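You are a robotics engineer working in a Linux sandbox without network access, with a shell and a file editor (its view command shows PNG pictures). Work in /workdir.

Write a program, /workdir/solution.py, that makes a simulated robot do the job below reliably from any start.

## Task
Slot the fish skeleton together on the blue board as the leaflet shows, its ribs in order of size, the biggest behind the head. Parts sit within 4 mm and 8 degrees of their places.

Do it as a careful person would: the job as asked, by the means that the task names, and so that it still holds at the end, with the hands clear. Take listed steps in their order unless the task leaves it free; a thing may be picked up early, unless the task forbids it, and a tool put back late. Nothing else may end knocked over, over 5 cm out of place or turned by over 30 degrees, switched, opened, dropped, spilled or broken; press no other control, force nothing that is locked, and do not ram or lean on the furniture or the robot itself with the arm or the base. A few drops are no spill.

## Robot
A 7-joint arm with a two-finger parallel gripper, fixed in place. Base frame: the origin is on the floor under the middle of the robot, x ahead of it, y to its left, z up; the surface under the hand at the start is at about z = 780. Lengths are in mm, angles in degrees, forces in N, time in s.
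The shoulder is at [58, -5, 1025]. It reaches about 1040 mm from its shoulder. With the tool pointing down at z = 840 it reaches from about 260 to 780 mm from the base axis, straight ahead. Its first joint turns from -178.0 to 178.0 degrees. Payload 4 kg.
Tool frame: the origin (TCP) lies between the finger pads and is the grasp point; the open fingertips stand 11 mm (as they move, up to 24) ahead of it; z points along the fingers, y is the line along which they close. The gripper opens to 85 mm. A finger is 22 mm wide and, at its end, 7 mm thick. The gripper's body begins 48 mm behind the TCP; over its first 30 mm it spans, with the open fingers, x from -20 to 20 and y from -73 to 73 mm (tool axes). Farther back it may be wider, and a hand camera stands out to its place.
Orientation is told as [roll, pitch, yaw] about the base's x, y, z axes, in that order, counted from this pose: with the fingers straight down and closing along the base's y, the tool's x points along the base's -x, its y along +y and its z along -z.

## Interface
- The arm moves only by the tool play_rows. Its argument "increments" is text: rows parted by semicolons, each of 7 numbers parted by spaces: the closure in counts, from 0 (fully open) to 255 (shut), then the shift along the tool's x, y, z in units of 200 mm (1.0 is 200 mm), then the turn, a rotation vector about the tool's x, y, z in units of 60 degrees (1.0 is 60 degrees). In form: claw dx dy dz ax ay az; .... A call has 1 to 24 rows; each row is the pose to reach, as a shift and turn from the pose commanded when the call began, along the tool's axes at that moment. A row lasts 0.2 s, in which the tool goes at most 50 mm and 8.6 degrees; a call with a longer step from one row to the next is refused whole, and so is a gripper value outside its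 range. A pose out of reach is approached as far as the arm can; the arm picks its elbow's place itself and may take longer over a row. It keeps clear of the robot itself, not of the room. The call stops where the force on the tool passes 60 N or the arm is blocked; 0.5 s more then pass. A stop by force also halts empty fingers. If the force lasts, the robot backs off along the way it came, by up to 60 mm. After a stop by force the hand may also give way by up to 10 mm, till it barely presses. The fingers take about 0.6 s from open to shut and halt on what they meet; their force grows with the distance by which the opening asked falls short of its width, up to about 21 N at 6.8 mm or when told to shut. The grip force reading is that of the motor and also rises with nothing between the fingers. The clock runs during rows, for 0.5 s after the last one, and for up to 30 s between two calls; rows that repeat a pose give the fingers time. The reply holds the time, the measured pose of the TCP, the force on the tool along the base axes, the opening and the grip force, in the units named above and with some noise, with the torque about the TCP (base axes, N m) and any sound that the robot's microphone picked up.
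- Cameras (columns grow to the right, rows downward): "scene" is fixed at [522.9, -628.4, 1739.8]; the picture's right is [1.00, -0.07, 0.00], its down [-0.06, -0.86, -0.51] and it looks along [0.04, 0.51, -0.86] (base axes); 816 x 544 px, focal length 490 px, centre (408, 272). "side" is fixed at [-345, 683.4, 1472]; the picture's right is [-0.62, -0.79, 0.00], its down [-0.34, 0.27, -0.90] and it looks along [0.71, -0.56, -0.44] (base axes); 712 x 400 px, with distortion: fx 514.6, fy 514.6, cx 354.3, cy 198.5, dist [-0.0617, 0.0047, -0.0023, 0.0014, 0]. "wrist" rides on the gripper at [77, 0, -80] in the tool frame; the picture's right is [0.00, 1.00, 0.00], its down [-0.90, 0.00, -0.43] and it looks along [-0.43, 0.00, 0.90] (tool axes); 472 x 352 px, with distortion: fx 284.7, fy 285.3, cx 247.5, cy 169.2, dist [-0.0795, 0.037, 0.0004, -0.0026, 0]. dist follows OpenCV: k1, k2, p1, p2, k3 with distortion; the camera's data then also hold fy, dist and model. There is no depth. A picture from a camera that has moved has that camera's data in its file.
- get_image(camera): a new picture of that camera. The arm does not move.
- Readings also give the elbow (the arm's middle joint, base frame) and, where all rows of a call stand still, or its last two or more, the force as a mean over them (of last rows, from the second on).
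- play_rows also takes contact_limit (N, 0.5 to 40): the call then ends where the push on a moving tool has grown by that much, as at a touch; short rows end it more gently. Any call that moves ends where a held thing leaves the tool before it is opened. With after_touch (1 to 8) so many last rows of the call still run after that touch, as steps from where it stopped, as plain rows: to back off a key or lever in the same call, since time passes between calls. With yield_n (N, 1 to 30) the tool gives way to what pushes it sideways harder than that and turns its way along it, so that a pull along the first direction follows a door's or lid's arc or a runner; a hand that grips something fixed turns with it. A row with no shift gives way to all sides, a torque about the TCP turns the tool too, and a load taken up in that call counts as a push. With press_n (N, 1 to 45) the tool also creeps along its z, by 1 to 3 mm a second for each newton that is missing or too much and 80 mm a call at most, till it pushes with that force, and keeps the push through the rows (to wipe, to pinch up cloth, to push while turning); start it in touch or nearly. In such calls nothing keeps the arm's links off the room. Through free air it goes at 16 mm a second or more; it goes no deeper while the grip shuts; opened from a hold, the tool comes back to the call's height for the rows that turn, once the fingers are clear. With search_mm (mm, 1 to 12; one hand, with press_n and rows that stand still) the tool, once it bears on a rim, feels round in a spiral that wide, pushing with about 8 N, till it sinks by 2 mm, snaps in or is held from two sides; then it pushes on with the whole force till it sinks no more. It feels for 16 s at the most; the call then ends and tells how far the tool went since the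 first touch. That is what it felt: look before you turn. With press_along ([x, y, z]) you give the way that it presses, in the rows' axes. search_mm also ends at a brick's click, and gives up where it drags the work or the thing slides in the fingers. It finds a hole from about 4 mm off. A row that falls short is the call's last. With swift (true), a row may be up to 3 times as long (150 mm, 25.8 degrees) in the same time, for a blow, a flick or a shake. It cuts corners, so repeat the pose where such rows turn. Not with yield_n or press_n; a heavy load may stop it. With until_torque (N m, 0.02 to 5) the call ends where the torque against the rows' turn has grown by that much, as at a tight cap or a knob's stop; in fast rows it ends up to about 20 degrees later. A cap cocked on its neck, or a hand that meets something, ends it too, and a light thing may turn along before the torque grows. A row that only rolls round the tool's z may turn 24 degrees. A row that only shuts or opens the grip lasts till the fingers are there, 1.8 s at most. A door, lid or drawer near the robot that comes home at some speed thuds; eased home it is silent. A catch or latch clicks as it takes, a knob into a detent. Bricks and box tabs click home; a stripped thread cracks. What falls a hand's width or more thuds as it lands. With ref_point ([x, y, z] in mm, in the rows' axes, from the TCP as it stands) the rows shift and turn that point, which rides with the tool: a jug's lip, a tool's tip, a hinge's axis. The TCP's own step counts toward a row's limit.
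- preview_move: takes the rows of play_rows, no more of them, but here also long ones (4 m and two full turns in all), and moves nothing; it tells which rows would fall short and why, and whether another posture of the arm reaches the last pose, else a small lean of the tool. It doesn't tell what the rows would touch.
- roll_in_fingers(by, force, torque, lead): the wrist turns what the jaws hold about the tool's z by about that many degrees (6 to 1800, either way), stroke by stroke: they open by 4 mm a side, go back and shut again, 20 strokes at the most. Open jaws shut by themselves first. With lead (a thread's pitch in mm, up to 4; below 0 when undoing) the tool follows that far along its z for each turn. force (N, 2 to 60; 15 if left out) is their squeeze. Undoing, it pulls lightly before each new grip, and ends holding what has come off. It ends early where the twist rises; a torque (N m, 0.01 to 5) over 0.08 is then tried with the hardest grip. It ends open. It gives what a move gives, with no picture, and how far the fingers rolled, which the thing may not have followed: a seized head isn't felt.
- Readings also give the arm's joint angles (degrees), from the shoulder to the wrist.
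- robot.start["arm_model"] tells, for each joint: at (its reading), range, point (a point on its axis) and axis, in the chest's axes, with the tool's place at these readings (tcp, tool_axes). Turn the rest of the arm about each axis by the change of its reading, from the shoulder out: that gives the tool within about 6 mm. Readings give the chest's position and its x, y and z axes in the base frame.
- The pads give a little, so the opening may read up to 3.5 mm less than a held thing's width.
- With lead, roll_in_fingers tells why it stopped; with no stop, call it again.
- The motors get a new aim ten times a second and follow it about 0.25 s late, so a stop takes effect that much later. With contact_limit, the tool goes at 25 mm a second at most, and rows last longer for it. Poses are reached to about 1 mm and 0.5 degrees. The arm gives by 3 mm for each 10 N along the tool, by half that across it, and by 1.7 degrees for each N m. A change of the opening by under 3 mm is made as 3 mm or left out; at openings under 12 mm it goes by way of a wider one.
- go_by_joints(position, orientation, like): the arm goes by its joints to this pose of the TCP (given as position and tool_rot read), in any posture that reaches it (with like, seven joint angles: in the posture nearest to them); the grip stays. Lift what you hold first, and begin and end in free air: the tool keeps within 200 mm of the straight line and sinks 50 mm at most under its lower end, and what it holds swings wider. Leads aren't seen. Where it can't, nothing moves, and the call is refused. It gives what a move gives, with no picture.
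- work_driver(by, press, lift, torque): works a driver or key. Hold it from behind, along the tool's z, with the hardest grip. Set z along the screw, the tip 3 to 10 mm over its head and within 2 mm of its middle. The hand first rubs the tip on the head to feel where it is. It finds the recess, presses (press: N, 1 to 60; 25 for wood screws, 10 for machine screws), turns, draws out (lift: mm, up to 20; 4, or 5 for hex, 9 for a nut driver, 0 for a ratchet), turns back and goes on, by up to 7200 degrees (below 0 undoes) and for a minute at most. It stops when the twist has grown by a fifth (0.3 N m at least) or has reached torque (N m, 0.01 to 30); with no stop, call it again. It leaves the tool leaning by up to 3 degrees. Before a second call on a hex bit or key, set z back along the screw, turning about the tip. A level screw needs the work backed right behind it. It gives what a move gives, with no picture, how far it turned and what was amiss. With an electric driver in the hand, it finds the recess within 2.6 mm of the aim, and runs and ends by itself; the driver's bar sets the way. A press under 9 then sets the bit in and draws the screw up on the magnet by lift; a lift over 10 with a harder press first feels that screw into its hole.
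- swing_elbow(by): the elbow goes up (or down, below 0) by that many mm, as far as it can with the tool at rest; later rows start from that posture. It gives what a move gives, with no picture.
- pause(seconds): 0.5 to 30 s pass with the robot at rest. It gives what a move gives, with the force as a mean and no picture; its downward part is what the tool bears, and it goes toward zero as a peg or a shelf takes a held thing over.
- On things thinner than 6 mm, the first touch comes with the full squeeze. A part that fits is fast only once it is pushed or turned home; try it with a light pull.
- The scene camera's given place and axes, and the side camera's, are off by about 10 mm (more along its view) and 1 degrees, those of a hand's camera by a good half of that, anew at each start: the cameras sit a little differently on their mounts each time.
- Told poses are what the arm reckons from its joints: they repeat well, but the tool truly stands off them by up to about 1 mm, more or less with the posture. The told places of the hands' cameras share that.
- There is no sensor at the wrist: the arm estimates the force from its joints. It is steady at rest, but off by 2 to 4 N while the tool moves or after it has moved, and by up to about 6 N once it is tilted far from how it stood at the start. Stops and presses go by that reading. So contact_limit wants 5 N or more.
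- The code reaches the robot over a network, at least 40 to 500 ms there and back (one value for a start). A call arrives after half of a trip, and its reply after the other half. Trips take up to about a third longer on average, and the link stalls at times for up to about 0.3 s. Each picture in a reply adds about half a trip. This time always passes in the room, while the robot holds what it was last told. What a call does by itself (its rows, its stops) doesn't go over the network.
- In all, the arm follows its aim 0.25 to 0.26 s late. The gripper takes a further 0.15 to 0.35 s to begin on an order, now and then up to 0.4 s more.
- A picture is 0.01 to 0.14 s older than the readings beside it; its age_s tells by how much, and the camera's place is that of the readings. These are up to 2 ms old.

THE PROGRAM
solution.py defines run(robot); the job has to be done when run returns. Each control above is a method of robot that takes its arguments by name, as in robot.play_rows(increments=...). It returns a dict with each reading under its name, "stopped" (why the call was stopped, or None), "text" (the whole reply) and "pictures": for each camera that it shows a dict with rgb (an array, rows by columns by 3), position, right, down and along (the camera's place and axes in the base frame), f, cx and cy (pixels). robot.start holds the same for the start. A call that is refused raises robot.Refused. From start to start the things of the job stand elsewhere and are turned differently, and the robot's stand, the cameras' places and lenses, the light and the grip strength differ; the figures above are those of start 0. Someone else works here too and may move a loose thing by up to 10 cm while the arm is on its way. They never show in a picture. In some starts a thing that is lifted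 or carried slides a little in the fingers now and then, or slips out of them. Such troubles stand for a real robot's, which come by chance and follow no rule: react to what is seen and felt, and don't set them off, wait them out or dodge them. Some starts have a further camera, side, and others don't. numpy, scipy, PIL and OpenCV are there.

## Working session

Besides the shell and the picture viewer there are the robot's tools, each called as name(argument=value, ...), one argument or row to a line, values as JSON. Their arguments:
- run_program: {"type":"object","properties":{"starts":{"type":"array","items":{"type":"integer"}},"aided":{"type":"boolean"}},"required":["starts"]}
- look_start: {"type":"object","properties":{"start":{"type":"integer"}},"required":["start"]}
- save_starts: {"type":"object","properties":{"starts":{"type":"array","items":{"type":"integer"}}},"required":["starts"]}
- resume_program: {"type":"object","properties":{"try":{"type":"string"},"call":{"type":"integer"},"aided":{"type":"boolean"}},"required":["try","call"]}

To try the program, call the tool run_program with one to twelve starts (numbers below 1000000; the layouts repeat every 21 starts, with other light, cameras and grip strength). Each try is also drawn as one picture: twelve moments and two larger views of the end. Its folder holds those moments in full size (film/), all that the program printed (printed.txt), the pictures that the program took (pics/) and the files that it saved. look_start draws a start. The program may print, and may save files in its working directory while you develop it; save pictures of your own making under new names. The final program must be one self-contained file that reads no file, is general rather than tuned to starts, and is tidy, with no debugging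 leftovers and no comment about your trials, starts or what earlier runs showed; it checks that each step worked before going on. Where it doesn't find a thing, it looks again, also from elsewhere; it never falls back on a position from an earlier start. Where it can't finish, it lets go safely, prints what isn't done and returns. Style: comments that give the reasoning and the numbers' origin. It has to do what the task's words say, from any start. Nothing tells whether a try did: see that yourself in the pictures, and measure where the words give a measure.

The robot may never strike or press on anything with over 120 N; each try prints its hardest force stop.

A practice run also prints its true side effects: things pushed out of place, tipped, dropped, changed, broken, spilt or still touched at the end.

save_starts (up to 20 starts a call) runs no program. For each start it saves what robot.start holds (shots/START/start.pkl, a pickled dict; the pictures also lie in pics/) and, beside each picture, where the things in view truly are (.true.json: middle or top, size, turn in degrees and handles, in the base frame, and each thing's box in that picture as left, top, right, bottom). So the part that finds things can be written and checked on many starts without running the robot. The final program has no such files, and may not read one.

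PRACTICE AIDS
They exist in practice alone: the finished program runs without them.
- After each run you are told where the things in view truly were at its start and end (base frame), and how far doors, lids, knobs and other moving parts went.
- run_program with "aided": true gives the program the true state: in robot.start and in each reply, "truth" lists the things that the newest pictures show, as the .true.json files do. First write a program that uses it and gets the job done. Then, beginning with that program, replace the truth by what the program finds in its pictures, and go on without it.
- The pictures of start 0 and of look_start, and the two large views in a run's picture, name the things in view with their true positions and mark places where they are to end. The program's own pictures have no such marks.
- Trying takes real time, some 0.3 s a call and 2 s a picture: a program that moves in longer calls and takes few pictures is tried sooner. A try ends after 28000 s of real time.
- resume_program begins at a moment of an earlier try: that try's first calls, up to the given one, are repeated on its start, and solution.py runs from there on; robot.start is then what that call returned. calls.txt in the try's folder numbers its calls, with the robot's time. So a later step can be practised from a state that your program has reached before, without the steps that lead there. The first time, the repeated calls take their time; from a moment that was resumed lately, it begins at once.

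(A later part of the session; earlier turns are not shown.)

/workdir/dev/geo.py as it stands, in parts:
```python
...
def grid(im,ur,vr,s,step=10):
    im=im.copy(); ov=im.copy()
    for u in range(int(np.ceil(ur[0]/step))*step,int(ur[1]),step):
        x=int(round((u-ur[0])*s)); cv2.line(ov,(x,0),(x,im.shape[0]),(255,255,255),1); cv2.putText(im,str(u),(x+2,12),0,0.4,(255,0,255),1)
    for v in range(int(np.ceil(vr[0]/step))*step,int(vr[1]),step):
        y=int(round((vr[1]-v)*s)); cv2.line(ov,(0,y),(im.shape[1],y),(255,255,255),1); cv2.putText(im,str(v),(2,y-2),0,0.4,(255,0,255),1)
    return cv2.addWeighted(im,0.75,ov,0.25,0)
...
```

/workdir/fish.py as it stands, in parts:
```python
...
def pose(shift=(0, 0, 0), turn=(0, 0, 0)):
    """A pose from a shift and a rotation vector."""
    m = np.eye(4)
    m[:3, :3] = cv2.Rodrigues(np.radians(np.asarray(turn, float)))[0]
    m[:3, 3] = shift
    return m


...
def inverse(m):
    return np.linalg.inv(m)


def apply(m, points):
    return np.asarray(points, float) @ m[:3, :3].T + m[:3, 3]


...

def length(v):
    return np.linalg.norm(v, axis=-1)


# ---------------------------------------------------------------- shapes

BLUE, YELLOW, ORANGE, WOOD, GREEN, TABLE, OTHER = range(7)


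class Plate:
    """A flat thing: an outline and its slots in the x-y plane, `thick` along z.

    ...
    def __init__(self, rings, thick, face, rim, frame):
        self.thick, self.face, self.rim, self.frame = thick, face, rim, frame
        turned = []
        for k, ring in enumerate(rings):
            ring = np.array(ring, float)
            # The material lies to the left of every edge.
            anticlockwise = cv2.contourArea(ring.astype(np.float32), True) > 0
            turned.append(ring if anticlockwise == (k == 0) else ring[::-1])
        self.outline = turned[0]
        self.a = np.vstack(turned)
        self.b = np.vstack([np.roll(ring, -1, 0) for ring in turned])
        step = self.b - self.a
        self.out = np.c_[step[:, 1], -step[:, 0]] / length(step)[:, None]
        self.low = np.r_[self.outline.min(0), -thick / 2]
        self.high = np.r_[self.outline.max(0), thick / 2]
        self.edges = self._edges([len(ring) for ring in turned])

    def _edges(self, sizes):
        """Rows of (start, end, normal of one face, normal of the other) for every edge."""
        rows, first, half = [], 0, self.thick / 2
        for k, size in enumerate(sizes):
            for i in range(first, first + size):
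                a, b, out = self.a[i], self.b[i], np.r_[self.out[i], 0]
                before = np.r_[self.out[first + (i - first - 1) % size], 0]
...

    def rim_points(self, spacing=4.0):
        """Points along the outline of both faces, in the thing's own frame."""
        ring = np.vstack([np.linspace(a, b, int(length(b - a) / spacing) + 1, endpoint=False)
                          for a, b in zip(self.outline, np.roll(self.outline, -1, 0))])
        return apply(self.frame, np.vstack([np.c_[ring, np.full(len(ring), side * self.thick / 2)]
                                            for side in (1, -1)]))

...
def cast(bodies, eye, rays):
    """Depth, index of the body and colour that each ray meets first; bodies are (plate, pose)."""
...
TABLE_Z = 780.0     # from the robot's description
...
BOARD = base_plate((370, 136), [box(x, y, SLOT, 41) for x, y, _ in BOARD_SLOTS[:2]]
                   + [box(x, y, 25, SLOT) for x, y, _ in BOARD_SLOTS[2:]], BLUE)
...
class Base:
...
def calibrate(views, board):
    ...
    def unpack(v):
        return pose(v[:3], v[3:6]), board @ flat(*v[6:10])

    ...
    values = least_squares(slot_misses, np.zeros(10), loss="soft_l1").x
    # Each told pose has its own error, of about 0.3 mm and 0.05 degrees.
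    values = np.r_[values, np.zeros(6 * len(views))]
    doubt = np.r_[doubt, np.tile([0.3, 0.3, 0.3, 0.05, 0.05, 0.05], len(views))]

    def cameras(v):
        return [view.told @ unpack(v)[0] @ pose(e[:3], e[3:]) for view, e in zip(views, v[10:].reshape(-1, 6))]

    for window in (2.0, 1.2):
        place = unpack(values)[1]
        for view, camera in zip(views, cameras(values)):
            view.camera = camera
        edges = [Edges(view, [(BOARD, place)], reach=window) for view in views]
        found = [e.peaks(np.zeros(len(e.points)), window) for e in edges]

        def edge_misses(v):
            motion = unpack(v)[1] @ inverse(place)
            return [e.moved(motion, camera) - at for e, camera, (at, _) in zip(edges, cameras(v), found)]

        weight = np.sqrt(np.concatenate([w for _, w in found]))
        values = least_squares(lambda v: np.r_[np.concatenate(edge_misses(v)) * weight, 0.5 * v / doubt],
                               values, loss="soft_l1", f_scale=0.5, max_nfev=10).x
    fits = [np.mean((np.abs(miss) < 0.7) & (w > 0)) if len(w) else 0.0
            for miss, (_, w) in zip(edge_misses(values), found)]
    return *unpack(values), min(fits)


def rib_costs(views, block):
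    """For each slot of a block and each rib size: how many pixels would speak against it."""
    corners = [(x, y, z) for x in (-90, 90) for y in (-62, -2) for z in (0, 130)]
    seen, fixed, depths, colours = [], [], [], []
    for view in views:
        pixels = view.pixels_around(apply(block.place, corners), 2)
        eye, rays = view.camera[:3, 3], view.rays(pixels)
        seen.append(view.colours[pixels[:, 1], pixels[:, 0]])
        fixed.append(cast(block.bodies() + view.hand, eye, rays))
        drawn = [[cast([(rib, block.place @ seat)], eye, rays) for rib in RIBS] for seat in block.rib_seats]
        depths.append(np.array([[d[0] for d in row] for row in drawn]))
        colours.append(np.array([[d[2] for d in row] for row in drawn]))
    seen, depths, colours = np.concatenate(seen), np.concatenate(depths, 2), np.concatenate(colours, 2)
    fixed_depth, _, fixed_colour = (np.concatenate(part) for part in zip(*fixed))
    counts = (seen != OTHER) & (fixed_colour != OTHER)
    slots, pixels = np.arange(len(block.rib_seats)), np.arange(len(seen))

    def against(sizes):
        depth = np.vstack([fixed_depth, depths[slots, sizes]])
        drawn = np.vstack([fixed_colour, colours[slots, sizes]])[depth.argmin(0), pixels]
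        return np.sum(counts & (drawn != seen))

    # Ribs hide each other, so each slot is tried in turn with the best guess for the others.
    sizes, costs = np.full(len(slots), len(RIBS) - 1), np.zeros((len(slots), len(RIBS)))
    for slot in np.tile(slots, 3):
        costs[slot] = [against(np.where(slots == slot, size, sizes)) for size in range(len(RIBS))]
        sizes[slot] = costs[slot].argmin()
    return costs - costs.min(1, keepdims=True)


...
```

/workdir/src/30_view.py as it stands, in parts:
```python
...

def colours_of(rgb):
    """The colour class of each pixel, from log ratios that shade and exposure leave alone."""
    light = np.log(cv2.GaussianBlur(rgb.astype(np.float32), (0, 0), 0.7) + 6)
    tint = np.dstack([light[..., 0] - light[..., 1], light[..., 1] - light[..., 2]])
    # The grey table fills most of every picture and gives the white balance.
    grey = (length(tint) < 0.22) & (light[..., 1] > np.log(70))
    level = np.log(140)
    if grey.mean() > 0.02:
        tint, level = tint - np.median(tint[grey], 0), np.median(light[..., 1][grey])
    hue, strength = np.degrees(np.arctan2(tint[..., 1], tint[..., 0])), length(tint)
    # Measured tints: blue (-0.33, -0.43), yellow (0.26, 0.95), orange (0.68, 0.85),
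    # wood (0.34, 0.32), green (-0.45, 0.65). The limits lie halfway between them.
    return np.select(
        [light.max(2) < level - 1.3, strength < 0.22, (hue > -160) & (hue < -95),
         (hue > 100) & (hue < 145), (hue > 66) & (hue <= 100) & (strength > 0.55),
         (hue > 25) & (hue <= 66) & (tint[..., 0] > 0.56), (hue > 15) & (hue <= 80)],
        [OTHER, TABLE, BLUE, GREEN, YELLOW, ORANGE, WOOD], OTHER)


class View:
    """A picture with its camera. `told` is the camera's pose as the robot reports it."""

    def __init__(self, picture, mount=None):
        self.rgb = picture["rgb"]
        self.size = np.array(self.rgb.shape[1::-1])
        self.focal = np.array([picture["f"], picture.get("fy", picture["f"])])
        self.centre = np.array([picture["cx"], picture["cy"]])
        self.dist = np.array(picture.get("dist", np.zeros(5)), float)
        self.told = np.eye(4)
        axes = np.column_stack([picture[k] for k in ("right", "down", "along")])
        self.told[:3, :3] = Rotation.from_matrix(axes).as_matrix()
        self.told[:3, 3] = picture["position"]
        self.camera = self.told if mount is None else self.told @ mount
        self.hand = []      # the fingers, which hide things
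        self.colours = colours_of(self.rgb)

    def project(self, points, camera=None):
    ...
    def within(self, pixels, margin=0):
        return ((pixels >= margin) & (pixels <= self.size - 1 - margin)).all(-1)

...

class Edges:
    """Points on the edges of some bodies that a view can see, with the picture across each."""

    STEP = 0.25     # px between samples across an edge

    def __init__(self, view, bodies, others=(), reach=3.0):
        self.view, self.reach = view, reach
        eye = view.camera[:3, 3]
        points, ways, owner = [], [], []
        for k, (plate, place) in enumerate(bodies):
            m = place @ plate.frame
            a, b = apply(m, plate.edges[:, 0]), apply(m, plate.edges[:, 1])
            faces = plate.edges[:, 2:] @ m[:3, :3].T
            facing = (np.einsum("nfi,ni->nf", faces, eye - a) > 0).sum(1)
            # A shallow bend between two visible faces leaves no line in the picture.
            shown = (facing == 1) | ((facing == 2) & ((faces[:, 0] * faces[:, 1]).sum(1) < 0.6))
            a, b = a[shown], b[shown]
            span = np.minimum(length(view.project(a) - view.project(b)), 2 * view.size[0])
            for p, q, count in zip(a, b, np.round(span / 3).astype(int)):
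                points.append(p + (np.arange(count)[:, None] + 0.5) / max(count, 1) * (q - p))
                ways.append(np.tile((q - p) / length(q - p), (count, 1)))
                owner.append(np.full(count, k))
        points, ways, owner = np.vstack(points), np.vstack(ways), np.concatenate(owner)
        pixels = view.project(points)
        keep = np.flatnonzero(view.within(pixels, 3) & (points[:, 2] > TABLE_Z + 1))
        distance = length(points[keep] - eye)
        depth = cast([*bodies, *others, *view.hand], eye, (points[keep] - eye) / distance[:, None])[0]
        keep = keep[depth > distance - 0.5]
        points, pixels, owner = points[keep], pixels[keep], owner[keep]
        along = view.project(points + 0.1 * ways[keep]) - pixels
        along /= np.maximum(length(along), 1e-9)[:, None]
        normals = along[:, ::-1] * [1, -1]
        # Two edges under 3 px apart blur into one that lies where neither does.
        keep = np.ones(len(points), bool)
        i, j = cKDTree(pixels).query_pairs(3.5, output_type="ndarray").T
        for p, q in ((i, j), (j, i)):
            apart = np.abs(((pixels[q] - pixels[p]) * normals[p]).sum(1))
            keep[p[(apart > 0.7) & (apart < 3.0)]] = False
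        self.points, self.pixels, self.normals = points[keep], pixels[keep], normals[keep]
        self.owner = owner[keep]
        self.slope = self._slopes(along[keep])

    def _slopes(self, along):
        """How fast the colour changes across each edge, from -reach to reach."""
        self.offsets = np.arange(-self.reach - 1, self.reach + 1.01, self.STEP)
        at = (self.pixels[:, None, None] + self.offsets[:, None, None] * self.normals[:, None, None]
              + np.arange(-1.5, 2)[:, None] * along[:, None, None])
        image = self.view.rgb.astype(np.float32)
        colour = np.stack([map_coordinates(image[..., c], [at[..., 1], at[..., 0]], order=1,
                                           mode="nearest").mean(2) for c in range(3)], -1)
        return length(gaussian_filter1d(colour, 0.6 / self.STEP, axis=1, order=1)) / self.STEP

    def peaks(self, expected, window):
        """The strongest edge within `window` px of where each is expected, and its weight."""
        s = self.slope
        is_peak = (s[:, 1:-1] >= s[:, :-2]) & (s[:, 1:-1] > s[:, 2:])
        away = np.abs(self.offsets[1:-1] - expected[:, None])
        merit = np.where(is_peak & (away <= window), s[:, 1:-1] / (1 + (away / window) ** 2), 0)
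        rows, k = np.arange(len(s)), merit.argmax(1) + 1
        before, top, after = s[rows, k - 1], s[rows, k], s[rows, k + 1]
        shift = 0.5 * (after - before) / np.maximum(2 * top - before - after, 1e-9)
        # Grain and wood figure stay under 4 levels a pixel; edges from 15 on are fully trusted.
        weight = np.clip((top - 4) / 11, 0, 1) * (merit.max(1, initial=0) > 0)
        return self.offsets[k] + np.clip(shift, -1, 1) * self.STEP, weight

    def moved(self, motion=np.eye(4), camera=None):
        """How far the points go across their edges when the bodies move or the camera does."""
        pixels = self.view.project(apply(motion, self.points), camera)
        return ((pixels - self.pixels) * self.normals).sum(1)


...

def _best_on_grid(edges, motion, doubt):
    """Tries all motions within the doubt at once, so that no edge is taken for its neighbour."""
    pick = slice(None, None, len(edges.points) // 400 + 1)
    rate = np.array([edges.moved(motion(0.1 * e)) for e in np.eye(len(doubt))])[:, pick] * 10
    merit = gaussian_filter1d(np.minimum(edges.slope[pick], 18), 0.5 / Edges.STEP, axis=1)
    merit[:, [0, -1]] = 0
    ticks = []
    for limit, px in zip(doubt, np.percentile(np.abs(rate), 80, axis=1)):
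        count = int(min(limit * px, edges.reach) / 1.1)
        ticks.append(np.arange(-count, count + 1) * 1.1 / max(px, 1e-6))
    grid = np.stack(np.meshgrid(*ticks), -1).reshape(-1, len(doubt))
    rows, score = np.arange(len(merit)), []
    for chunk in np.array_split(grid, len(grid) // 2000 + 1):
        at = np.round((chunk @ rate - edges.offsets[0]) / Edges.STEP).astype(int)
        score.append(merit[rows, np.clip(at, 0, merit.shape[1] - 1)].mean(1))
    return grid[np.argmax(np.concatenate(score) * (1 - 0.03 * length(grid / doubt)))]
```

View /tmp/m.png

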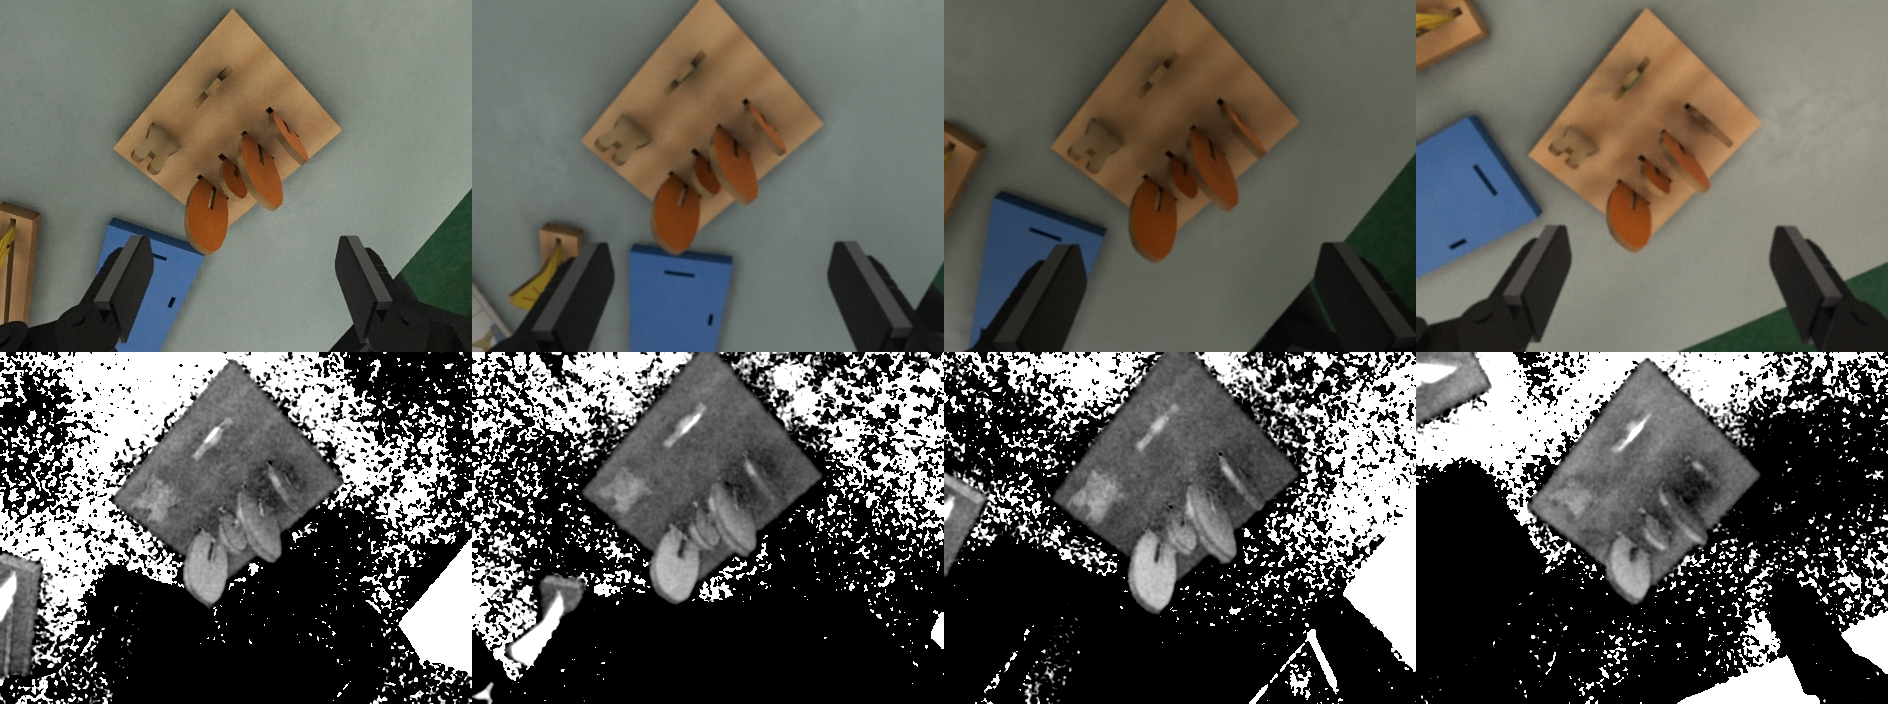

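```bash
cd /workdir; cp -r src src_v1; cp fish.py fish_v1.py; python3 - <<'E'
import re
def sub(f,a,b,n=1):
    s=open(f).read(); assert a in s,(f,a); open(f,'w').write(s.replace(a,b,n))

# ---- poses
sub('src/00_head.py','''def length(v):
    return np.linalg.norm(v, axis=-1)
''','''def length(v):
    return np.linalg.norm(v, axis=-1)


def angle_between(a, b):
    return np.degrees(np.arctan2(length(np.cross(a, b)), np.dot(a, b)))


def turned_about(point, turn):
    return pose(point, turn) @ pose(-np.asarray(point, float))
''')

# ---- shapes
sub('src/10_shape.py','''        self.edges = self._edges([len(ring) for ring in turned])
''','''        self.edges = self._edges([len(ring) for ring in turned])
        self.middle = apply(frame, (self.low + self.high) / 2)
        # Points 4 mm apart on the outline of both faces, in the thing's own frame.
        ring = np.vstack([np.linspace(a, b, int(length(b - a) / 4) + 1, endpoint=False)
                          for a, b in zip(self.outline, np.roll(self.outline, -1, 0))])
        self.border = apply(frame, np.vstack([np.c_[ring, np.full(len(ring), side * thick / 2)]
                                              for side in (1, -1)]))
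''')
s=open('src/10_shape.py').read()
a=s.index('    def rim_points'); b=s.index('    def hit')
s=s[:a]+'''    def grid(self, spacing, margin=0.0):
        """Points of the middle plane, in the thing's own frame, and how far outside each lies."""
        half = ((self.high - self.low)[:2] / 2 + margin) // spacing
        points = np.mgrid[-half[0]:half[0] + 1, -half[1]:half[1] + 1, :1].reshape(3, -1).T * spacing
        points += (self.low + self.high) / 2
        return apply(self.frame, points), self.distance(points)

'''+s[b:]
open('src/10_shape.py','w').write(s)

# ---- pictures
s=open('src/30_view.py').read()
a=s.index('def colours_of'); b=s.index('class View')
s=s[:a]+'''def colours_of(rgb):
    """Each pixel's colour class and its tint: log ratios that shade and exposure leave alone."""
    light = np.log(cv2.GaussianBlur(rgb.astype(np.float32), (0, 0), 0.7) + 6)
    tint = np.dstack([light[..., 0] - light[..., 1], light[..., 1] - light[..., 2]])
    # The grey table fills most of every picture and gives the white balance.
    grey = (length(tint) < 0.22) & (light[..., 1] > np.log(70))
    level = np.log(140)
    if grey.mean() > 0.02:
        tint, level = tint - np.median(tint[grey], 0), np.median(light[..., 1][grey])
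    hue, strength = np.degrees(np.arctan2(tint[..., 1], tint[..., 0])), length(tint)
    # Measured tints: blue (-0.33, -0.43), yellow (0.26, 0.95), orange (0.68, 0.85),
    # wood (0.34, 0.32), green (-0.45, 0.65). The limits lie halfway between them.
    return np.select(
        [light.max(2) < level - 1.3, strength < 0.22, (hue > -160) & (hue < -95),
         (hue > 100) & (hue < 145), (hue > 66) & (hue <= 100) & (strength > 0.55),
         (hue > 25) & (hue <= 66) & (tint[..., 0] > 0.56), (hue > 15) & (hue <= 80)],
        [OTHER, TABLE, BLUE, GREEN, YELLOW, ORANGE, WOOD], OTHER), tint


'''+s[b:]
s=s.replace('self.colours = colours_of(self.rgb)','self.colours, self.tint = colours_of(self.rgb)')
a=s.index('class Edges')
s=s[:a]+'''class Edges:
    """Points on the edges of some bodies that views can see, with the picture across each."""

    STEP = 0.25     # px between samples across an edge

    def __init__(self, views, bodies, others=(), reach=3.0):
        self.views, self.reach = views, reach
        self.offsets = np.arange(-reach - 1, reach + 1.01, self.STEP)
        self.points, pixels, normals = zip(*(self._in_sight(view, bodies, others) for view in views))
        self.slope = np.vstack([self._slopes(*each) for each in zip(views, pixels, normals)])
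        self.view_of = np.repeat(np.arange(len(views)), [len(p) for p in pixels])
        self.pixels, self.normals = np.vstack(pixels), np.vstack(normals)

    @staticmethod
    def _in_sight(view, bodies, others):
        eye = view.camera[:3, 3]
        points, ways = [np.zeros((0, 3))], [np.zeros((0, 3))]
        for plate, place in bodies:
            m = place @ plate.frame
            a, b = apply(m, plate.edges[:, 0]), apply(m, plate.edges[:, 1])
            faces = plate.edges[:, 2:] @ m[:3, :3].T
            facing = (np.einsum("nfi,ni->nf", faces, eye - a) > 0).sum(1)
            # A shallow bend between two visible faces leaves no line in the picture.
            shown = (facing == 1) | ((facing == 2) & ((faces[:, 0] * faces[:, 1]).sum(1) < 0.6))
            a, b = a[shown], b[shown]
            span = np.minimum(length(view.project(a) - view.project(b)), 2 * view.size[0])
            for p, q, count in zip(a, b, np.round(span / 3).astype(int)):
                points.append(p + (np.arange(count)[:, None] + 0.5) / max(count, 1) * (q - p))
                ways.append(np.tile((q - p) / length(q - p), (count, 1)))
        points, ways = np.vstack(points), np.vstack(ways)
        pixels = view.project(points)
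        keep = np.flatnonzero(view.within(pixels, 3) & (points[:, 2] > TABLE_Z + 1))
        distance = length(points[keep] - eye)
        depth = cast([*bodies, *others, *view.hand], eye, (points[keep] - eye) / distance[:, None])[0]
        keep = keep[depth > distance - 0.5]
        points, pixels = points[keep], pixels[keep]
        along = view.project(points + 0.1 * ways[keep]) - pixels
        normals = along[:, ::-1] * [1, -1] / np.maximum(length(along), 1e-9)[:, None]
        # Two edges under 3 px apart blur into one that lies where neither does.
        keep = np.ones(len(points), bool)
        i, j = cKDTree(pixels).query_pairs(3.5, output_type="ndarray").T
        for p, q in ((i, j), (j, i)):
            apart = np.abs(((pixels[q] - pixels[p]) * normals[p]).sum(1))
            keep[p[(apart > 0.7) & (apart < 3.0)]] = False
        return points[keep], pixels[keep], normals[keep]

    def _slopes(self, view, pixels, normals):
        """How fast the colour changes across each edge, from -reach to reach."""
        at = (pixels[:, None, None] + self.offsets[:, None, None] * normals[:, None, None]
              + np.arange(-1.5, 2)[:, None] * (normals[:, ::-1] * [1, -1])[:, None, None])
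        image = view.rgb.astype(np.float32)
        colour = np.stack([map_coordinates(image[..., c], [at[..., 1], at[..., 0]], order=1,
                                           mode="nearest").mean(2) for c in range(3)], -1)
        return length(gaussian_filter1d(colour, 0.6 / self.STEP, axis=1, order=1)) / self.STEP

    def peaks(self):
        """How far off each point the strongest edge within reach lies, and its weight."""
        s = self.slope
        is_peak = (s[:, 1:-1] >= s[:, :-2]) & (s[:, 1:-1] > s[:, 2:])
        away = np.abs(self.offsets[1:-1]) / self.reach
        merit = np.where(is_peak & (away <= 1), s[:, 1:-1] / (1 + away ** 2), 0)
        rows, k = np.arange(len(s)), merit.argmax(1) + 1
        before, top, after = s[rows, k - 1], s[rows, k], s[rows, k + 1]
        shift = 0.5 * (after - before) / np.maximum(2 * top - before - after, 1e-9)
        # Grain and wood figure stay under 4 levels a pixel; edges from 15 on are fully trusted.
        weight = np.clip((top - 4) / 11, 0, 1) * (merit.max(1, initial=0) > 0)
        return self.offsets[k] + np.clip(shift, -1, 1) * self.STEP, weight

    def moved(self, motion, cameras=None):
        """How far the points go across their edges when the bodies move or the cameras do."""
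        pixels = np.vstack([view.project(apply(motion, points), cameras and cameras[k])
                            for k, (view, points) in enumerate(zip(self.views, self.points))])
        return ((pixels - self.pixels) * self.normals).sum(1)


def fit(views, bodies, others, centre, axes, doubt, reach):
    """The motion of the bodies that lays their edges on the pictures', and how well it does.

    `axes` picks the free ones of x, y, z and the three turns in the frame `centre`; `doubt` is
    how far off each may be (mm, degrees), `reach` how far to search (px) along the first three.
    How well is the share of the visible edge points that have an edge of the picture close by.
    It is counted for each axis over the points that tell about it, and the worst counts: a
    board's long sides fit however far it has slid along them.
    """
    doubt = np.asarray(doubt, float)

    def motion(values):
        six = np.zeros(6)
        six[list(axes[:len(values)])] = values
        return centre @ pose(six[:3], six[3:]) @ inverse(centre)

    def edges_at(values, px):
        return Edges(views, [(p, motion(values) @ m) for p, m in bodies], others, px)

    values = np.zeros(len(axes))
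    for window in ([reach] if reach > 2 else []) + [2.0, 1.5, 1.2]:
        edges = edges_at(values, window)
        if len(edges.pixels) < 8:
            return np.eye(4), 0.0
        if window > 2:
            values[:3] = _best_on_grid(edges, motion, doubt[:3])
            continue
        found, weight = edges.peaks()
        undo = inverse(motion(values))
        # Neighbouring points err together, so each counts as good to 0.7 px only.
        values = least_squares(
            lambda v: np.r_[(edges.moved(motion(v) @ undo) - found) * np.sqrt(weight), 0.7 * v / doubt],
            values, loss="soft_l1", f_scale=0.3, max_nfev=12).x
    at = edges.moved(motion(values) @ undo)
    # Several views disagree by the errors of their told poses as well.
    fits = (np.abs(at - found) < (0.7 if len(views) == 1 else 1.0)) & (weight > 0)
    telling = np.array([edges.moved(motion(values + 0.1 * e) @ undo) - at for e in np.eye(len(axes))]) ** 2
    return motion(values), float(np.min(telling @ fits / (telling.sum(1) + 1e-9)))


'''+s[s.index('def _best_on_grid'):].replace('len(edges.points) // 400','len(edges.pixels) // 400')
open('src/30_view.py','w').write(s)

s=open('src/50_find.py').read()
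a=s.index('    for window in (2.0, 1.2):'); b=s.index('def rib_costs')
s=s[:a]+'''    for window in (2.0, 1.2):
        place = unpack(values)[1]
        for view, camera in zip(views, cameras(values)):
            view.camera = camera
        edges = Edges(views, [(BOARD, place)], reach=window)
        found, weight = edges.peaks()

        def edge_misses(v):
            return edges.moved(unpack(v)[1] @ inverse(place), cameras(v)) - found

        values = least_squares(lambda v: np.r_[edge_misses(v) * np.sqrt(weight), 0.5 * v / doubt],
                               values, loss="soft_l1", f_scale=0.5, max_nfev=10).x
    fits = (np.abs(edge_misses(values)) < 0.7) & (weight > 0)
    counts = [np.bincount(edges.view_of, weights, len(views)) for weights in (fits, None)]
    return *unpack(values), np.min(counts[0] / np.maximum(counts[1], 1))


'''+s[b:]
open('src/50_find.py','w').write(s)
E
grep -h "follow board" runs/015_*/notes.txt | awk '{print $NF}' | sort -n | awk '{a[int($1*10)]++} END{for(k=0;k<=10;k++) print k/10, a[k]}'; grep -h -B1 "sits.* 0.00$" runs/015_*/notes.txt | grep sits; grep -h -E "identify|margins|calibrated" runs/015_*/notes.txt | cut -c1-200 | head -24
```

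```text
0 
0.1 
0.2 
0.3 3
0.4 5
0.5 10
0.6 13
0.7 43
0.8 86
0.9 255
1 59
[60 138s] sits prop [-0.  0.  0.] 0.00
[100 224s] sits seaweed [-0. -0.  0.] 0.00
[178 382s] sits rib 2 [0. 0. 0.] 0.00
[58 139s] sits prop [0. 0. 0.] 0.00
[158 381s] sits rib 1 [ 0. -0.  0.] 0.00
[58 143s] sits prop [0. 0. 0.] 0.00
[58 123s] sits prop [-0.  0.  0.] 0.00
[26 63s] calibrated [ 0.42 10.35 -7.25] [ 0.05  0.11 -0.29] [ 411.86 -483.05  797.91] 44.89 0.99
[29 72s] identify ((strip, 0.53), (strip, 0.91))
[31 76s] identify ((block of 5 ribs, 0.40), (block of 5 ribs, 0.51), (block of 4 ribs, 0.48), (block of 4 ribs, 0.69))
[37 90s] identify ((block of 5 ribs, 0.41), (block of 5 ribs, 0.75))
[41 98s] rib margins [167.   2. 123.  69.  48. 188.  70.  96. 114.]
[24 56s] calibrated [-1.55 -4.05  3.93] [-0.33  0.54  0.06] [ 581.43 -100.38  797.94] 89.92 0.98
[27 65s] identify ((strip, 0.45), (strip, 0.96))
[29 70s] identify ((block of 5 ribs, 0.40), (block of 5 ribs, 0.50), (block of 4 ribs, 0.42), (block of 4 ribs, 0.77))
[35 84s] identify ((block of 5 ribs, 0.40), (block of 5 ribs, 0.66))
[39 95s] rib margins [161.   4. 208.  79.  54. 271.  92. 196. 155.]
[24 60s] calibrated [ -6.5    8.68 -11.51] [ 0.58 -0.39  0.1 ] [631.62 -50.22 797.94] 89.97 1.00
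[27 69s] identify ((strip, 0.28), (strip, 0.96))
[29 73s] identify ((block of 5 ribs, 0.42), (block of 5 ribs, 0.43), (block of 4 ribs, 0.44), (block of 4 ribs, 0.77))
[35 87s] identify ((block of 5 ribs, 0.38), (block of 5 ribs, 0.74))
[39 97s] rib margins [145.  14. 123.  82.  45. 178.  63. 114. 112.]
[24 55s] calibrated [ 3.37 -2.48 -5.42] [-0.73 -0.19  0.17] [632.08 -50.73 797.96] 89.99 1.00
[27 63s] identify ((strip, 0.52), (strip, 0.98))
[29 67s] identify ((block of 5 ribs, 0.37), (block of 5 ribs, 0.46), (block of 4 ribs, 0.43), (block of 4 ribs, 0.77))
[35 80s] identify ((block of 5 ribs, 0.36), (block of 5 ribs, 0.75))
[39 90s] rib margins [150.   2. 177.  62.  41. 205.  75. 134. 135.]
[24 56s] calibrated [-3.71 -1.7  11.66] [0.47 0.28 0.23] [632.47 -99.99 797.97] 90.03 0.99
[27 65s] identify ((strip, 0.40), (strip, 0.99))
[29 69s] identify ((block of 5 ribs, 0.35), (block of 5 ribs, 0.46), (block of 4 ribs, 0.39), (block of 4 ribs, 0.73))
[35 82s] identify ((block of 5 ribs, 0.36), (block of 5 ribs, 0.72))
```

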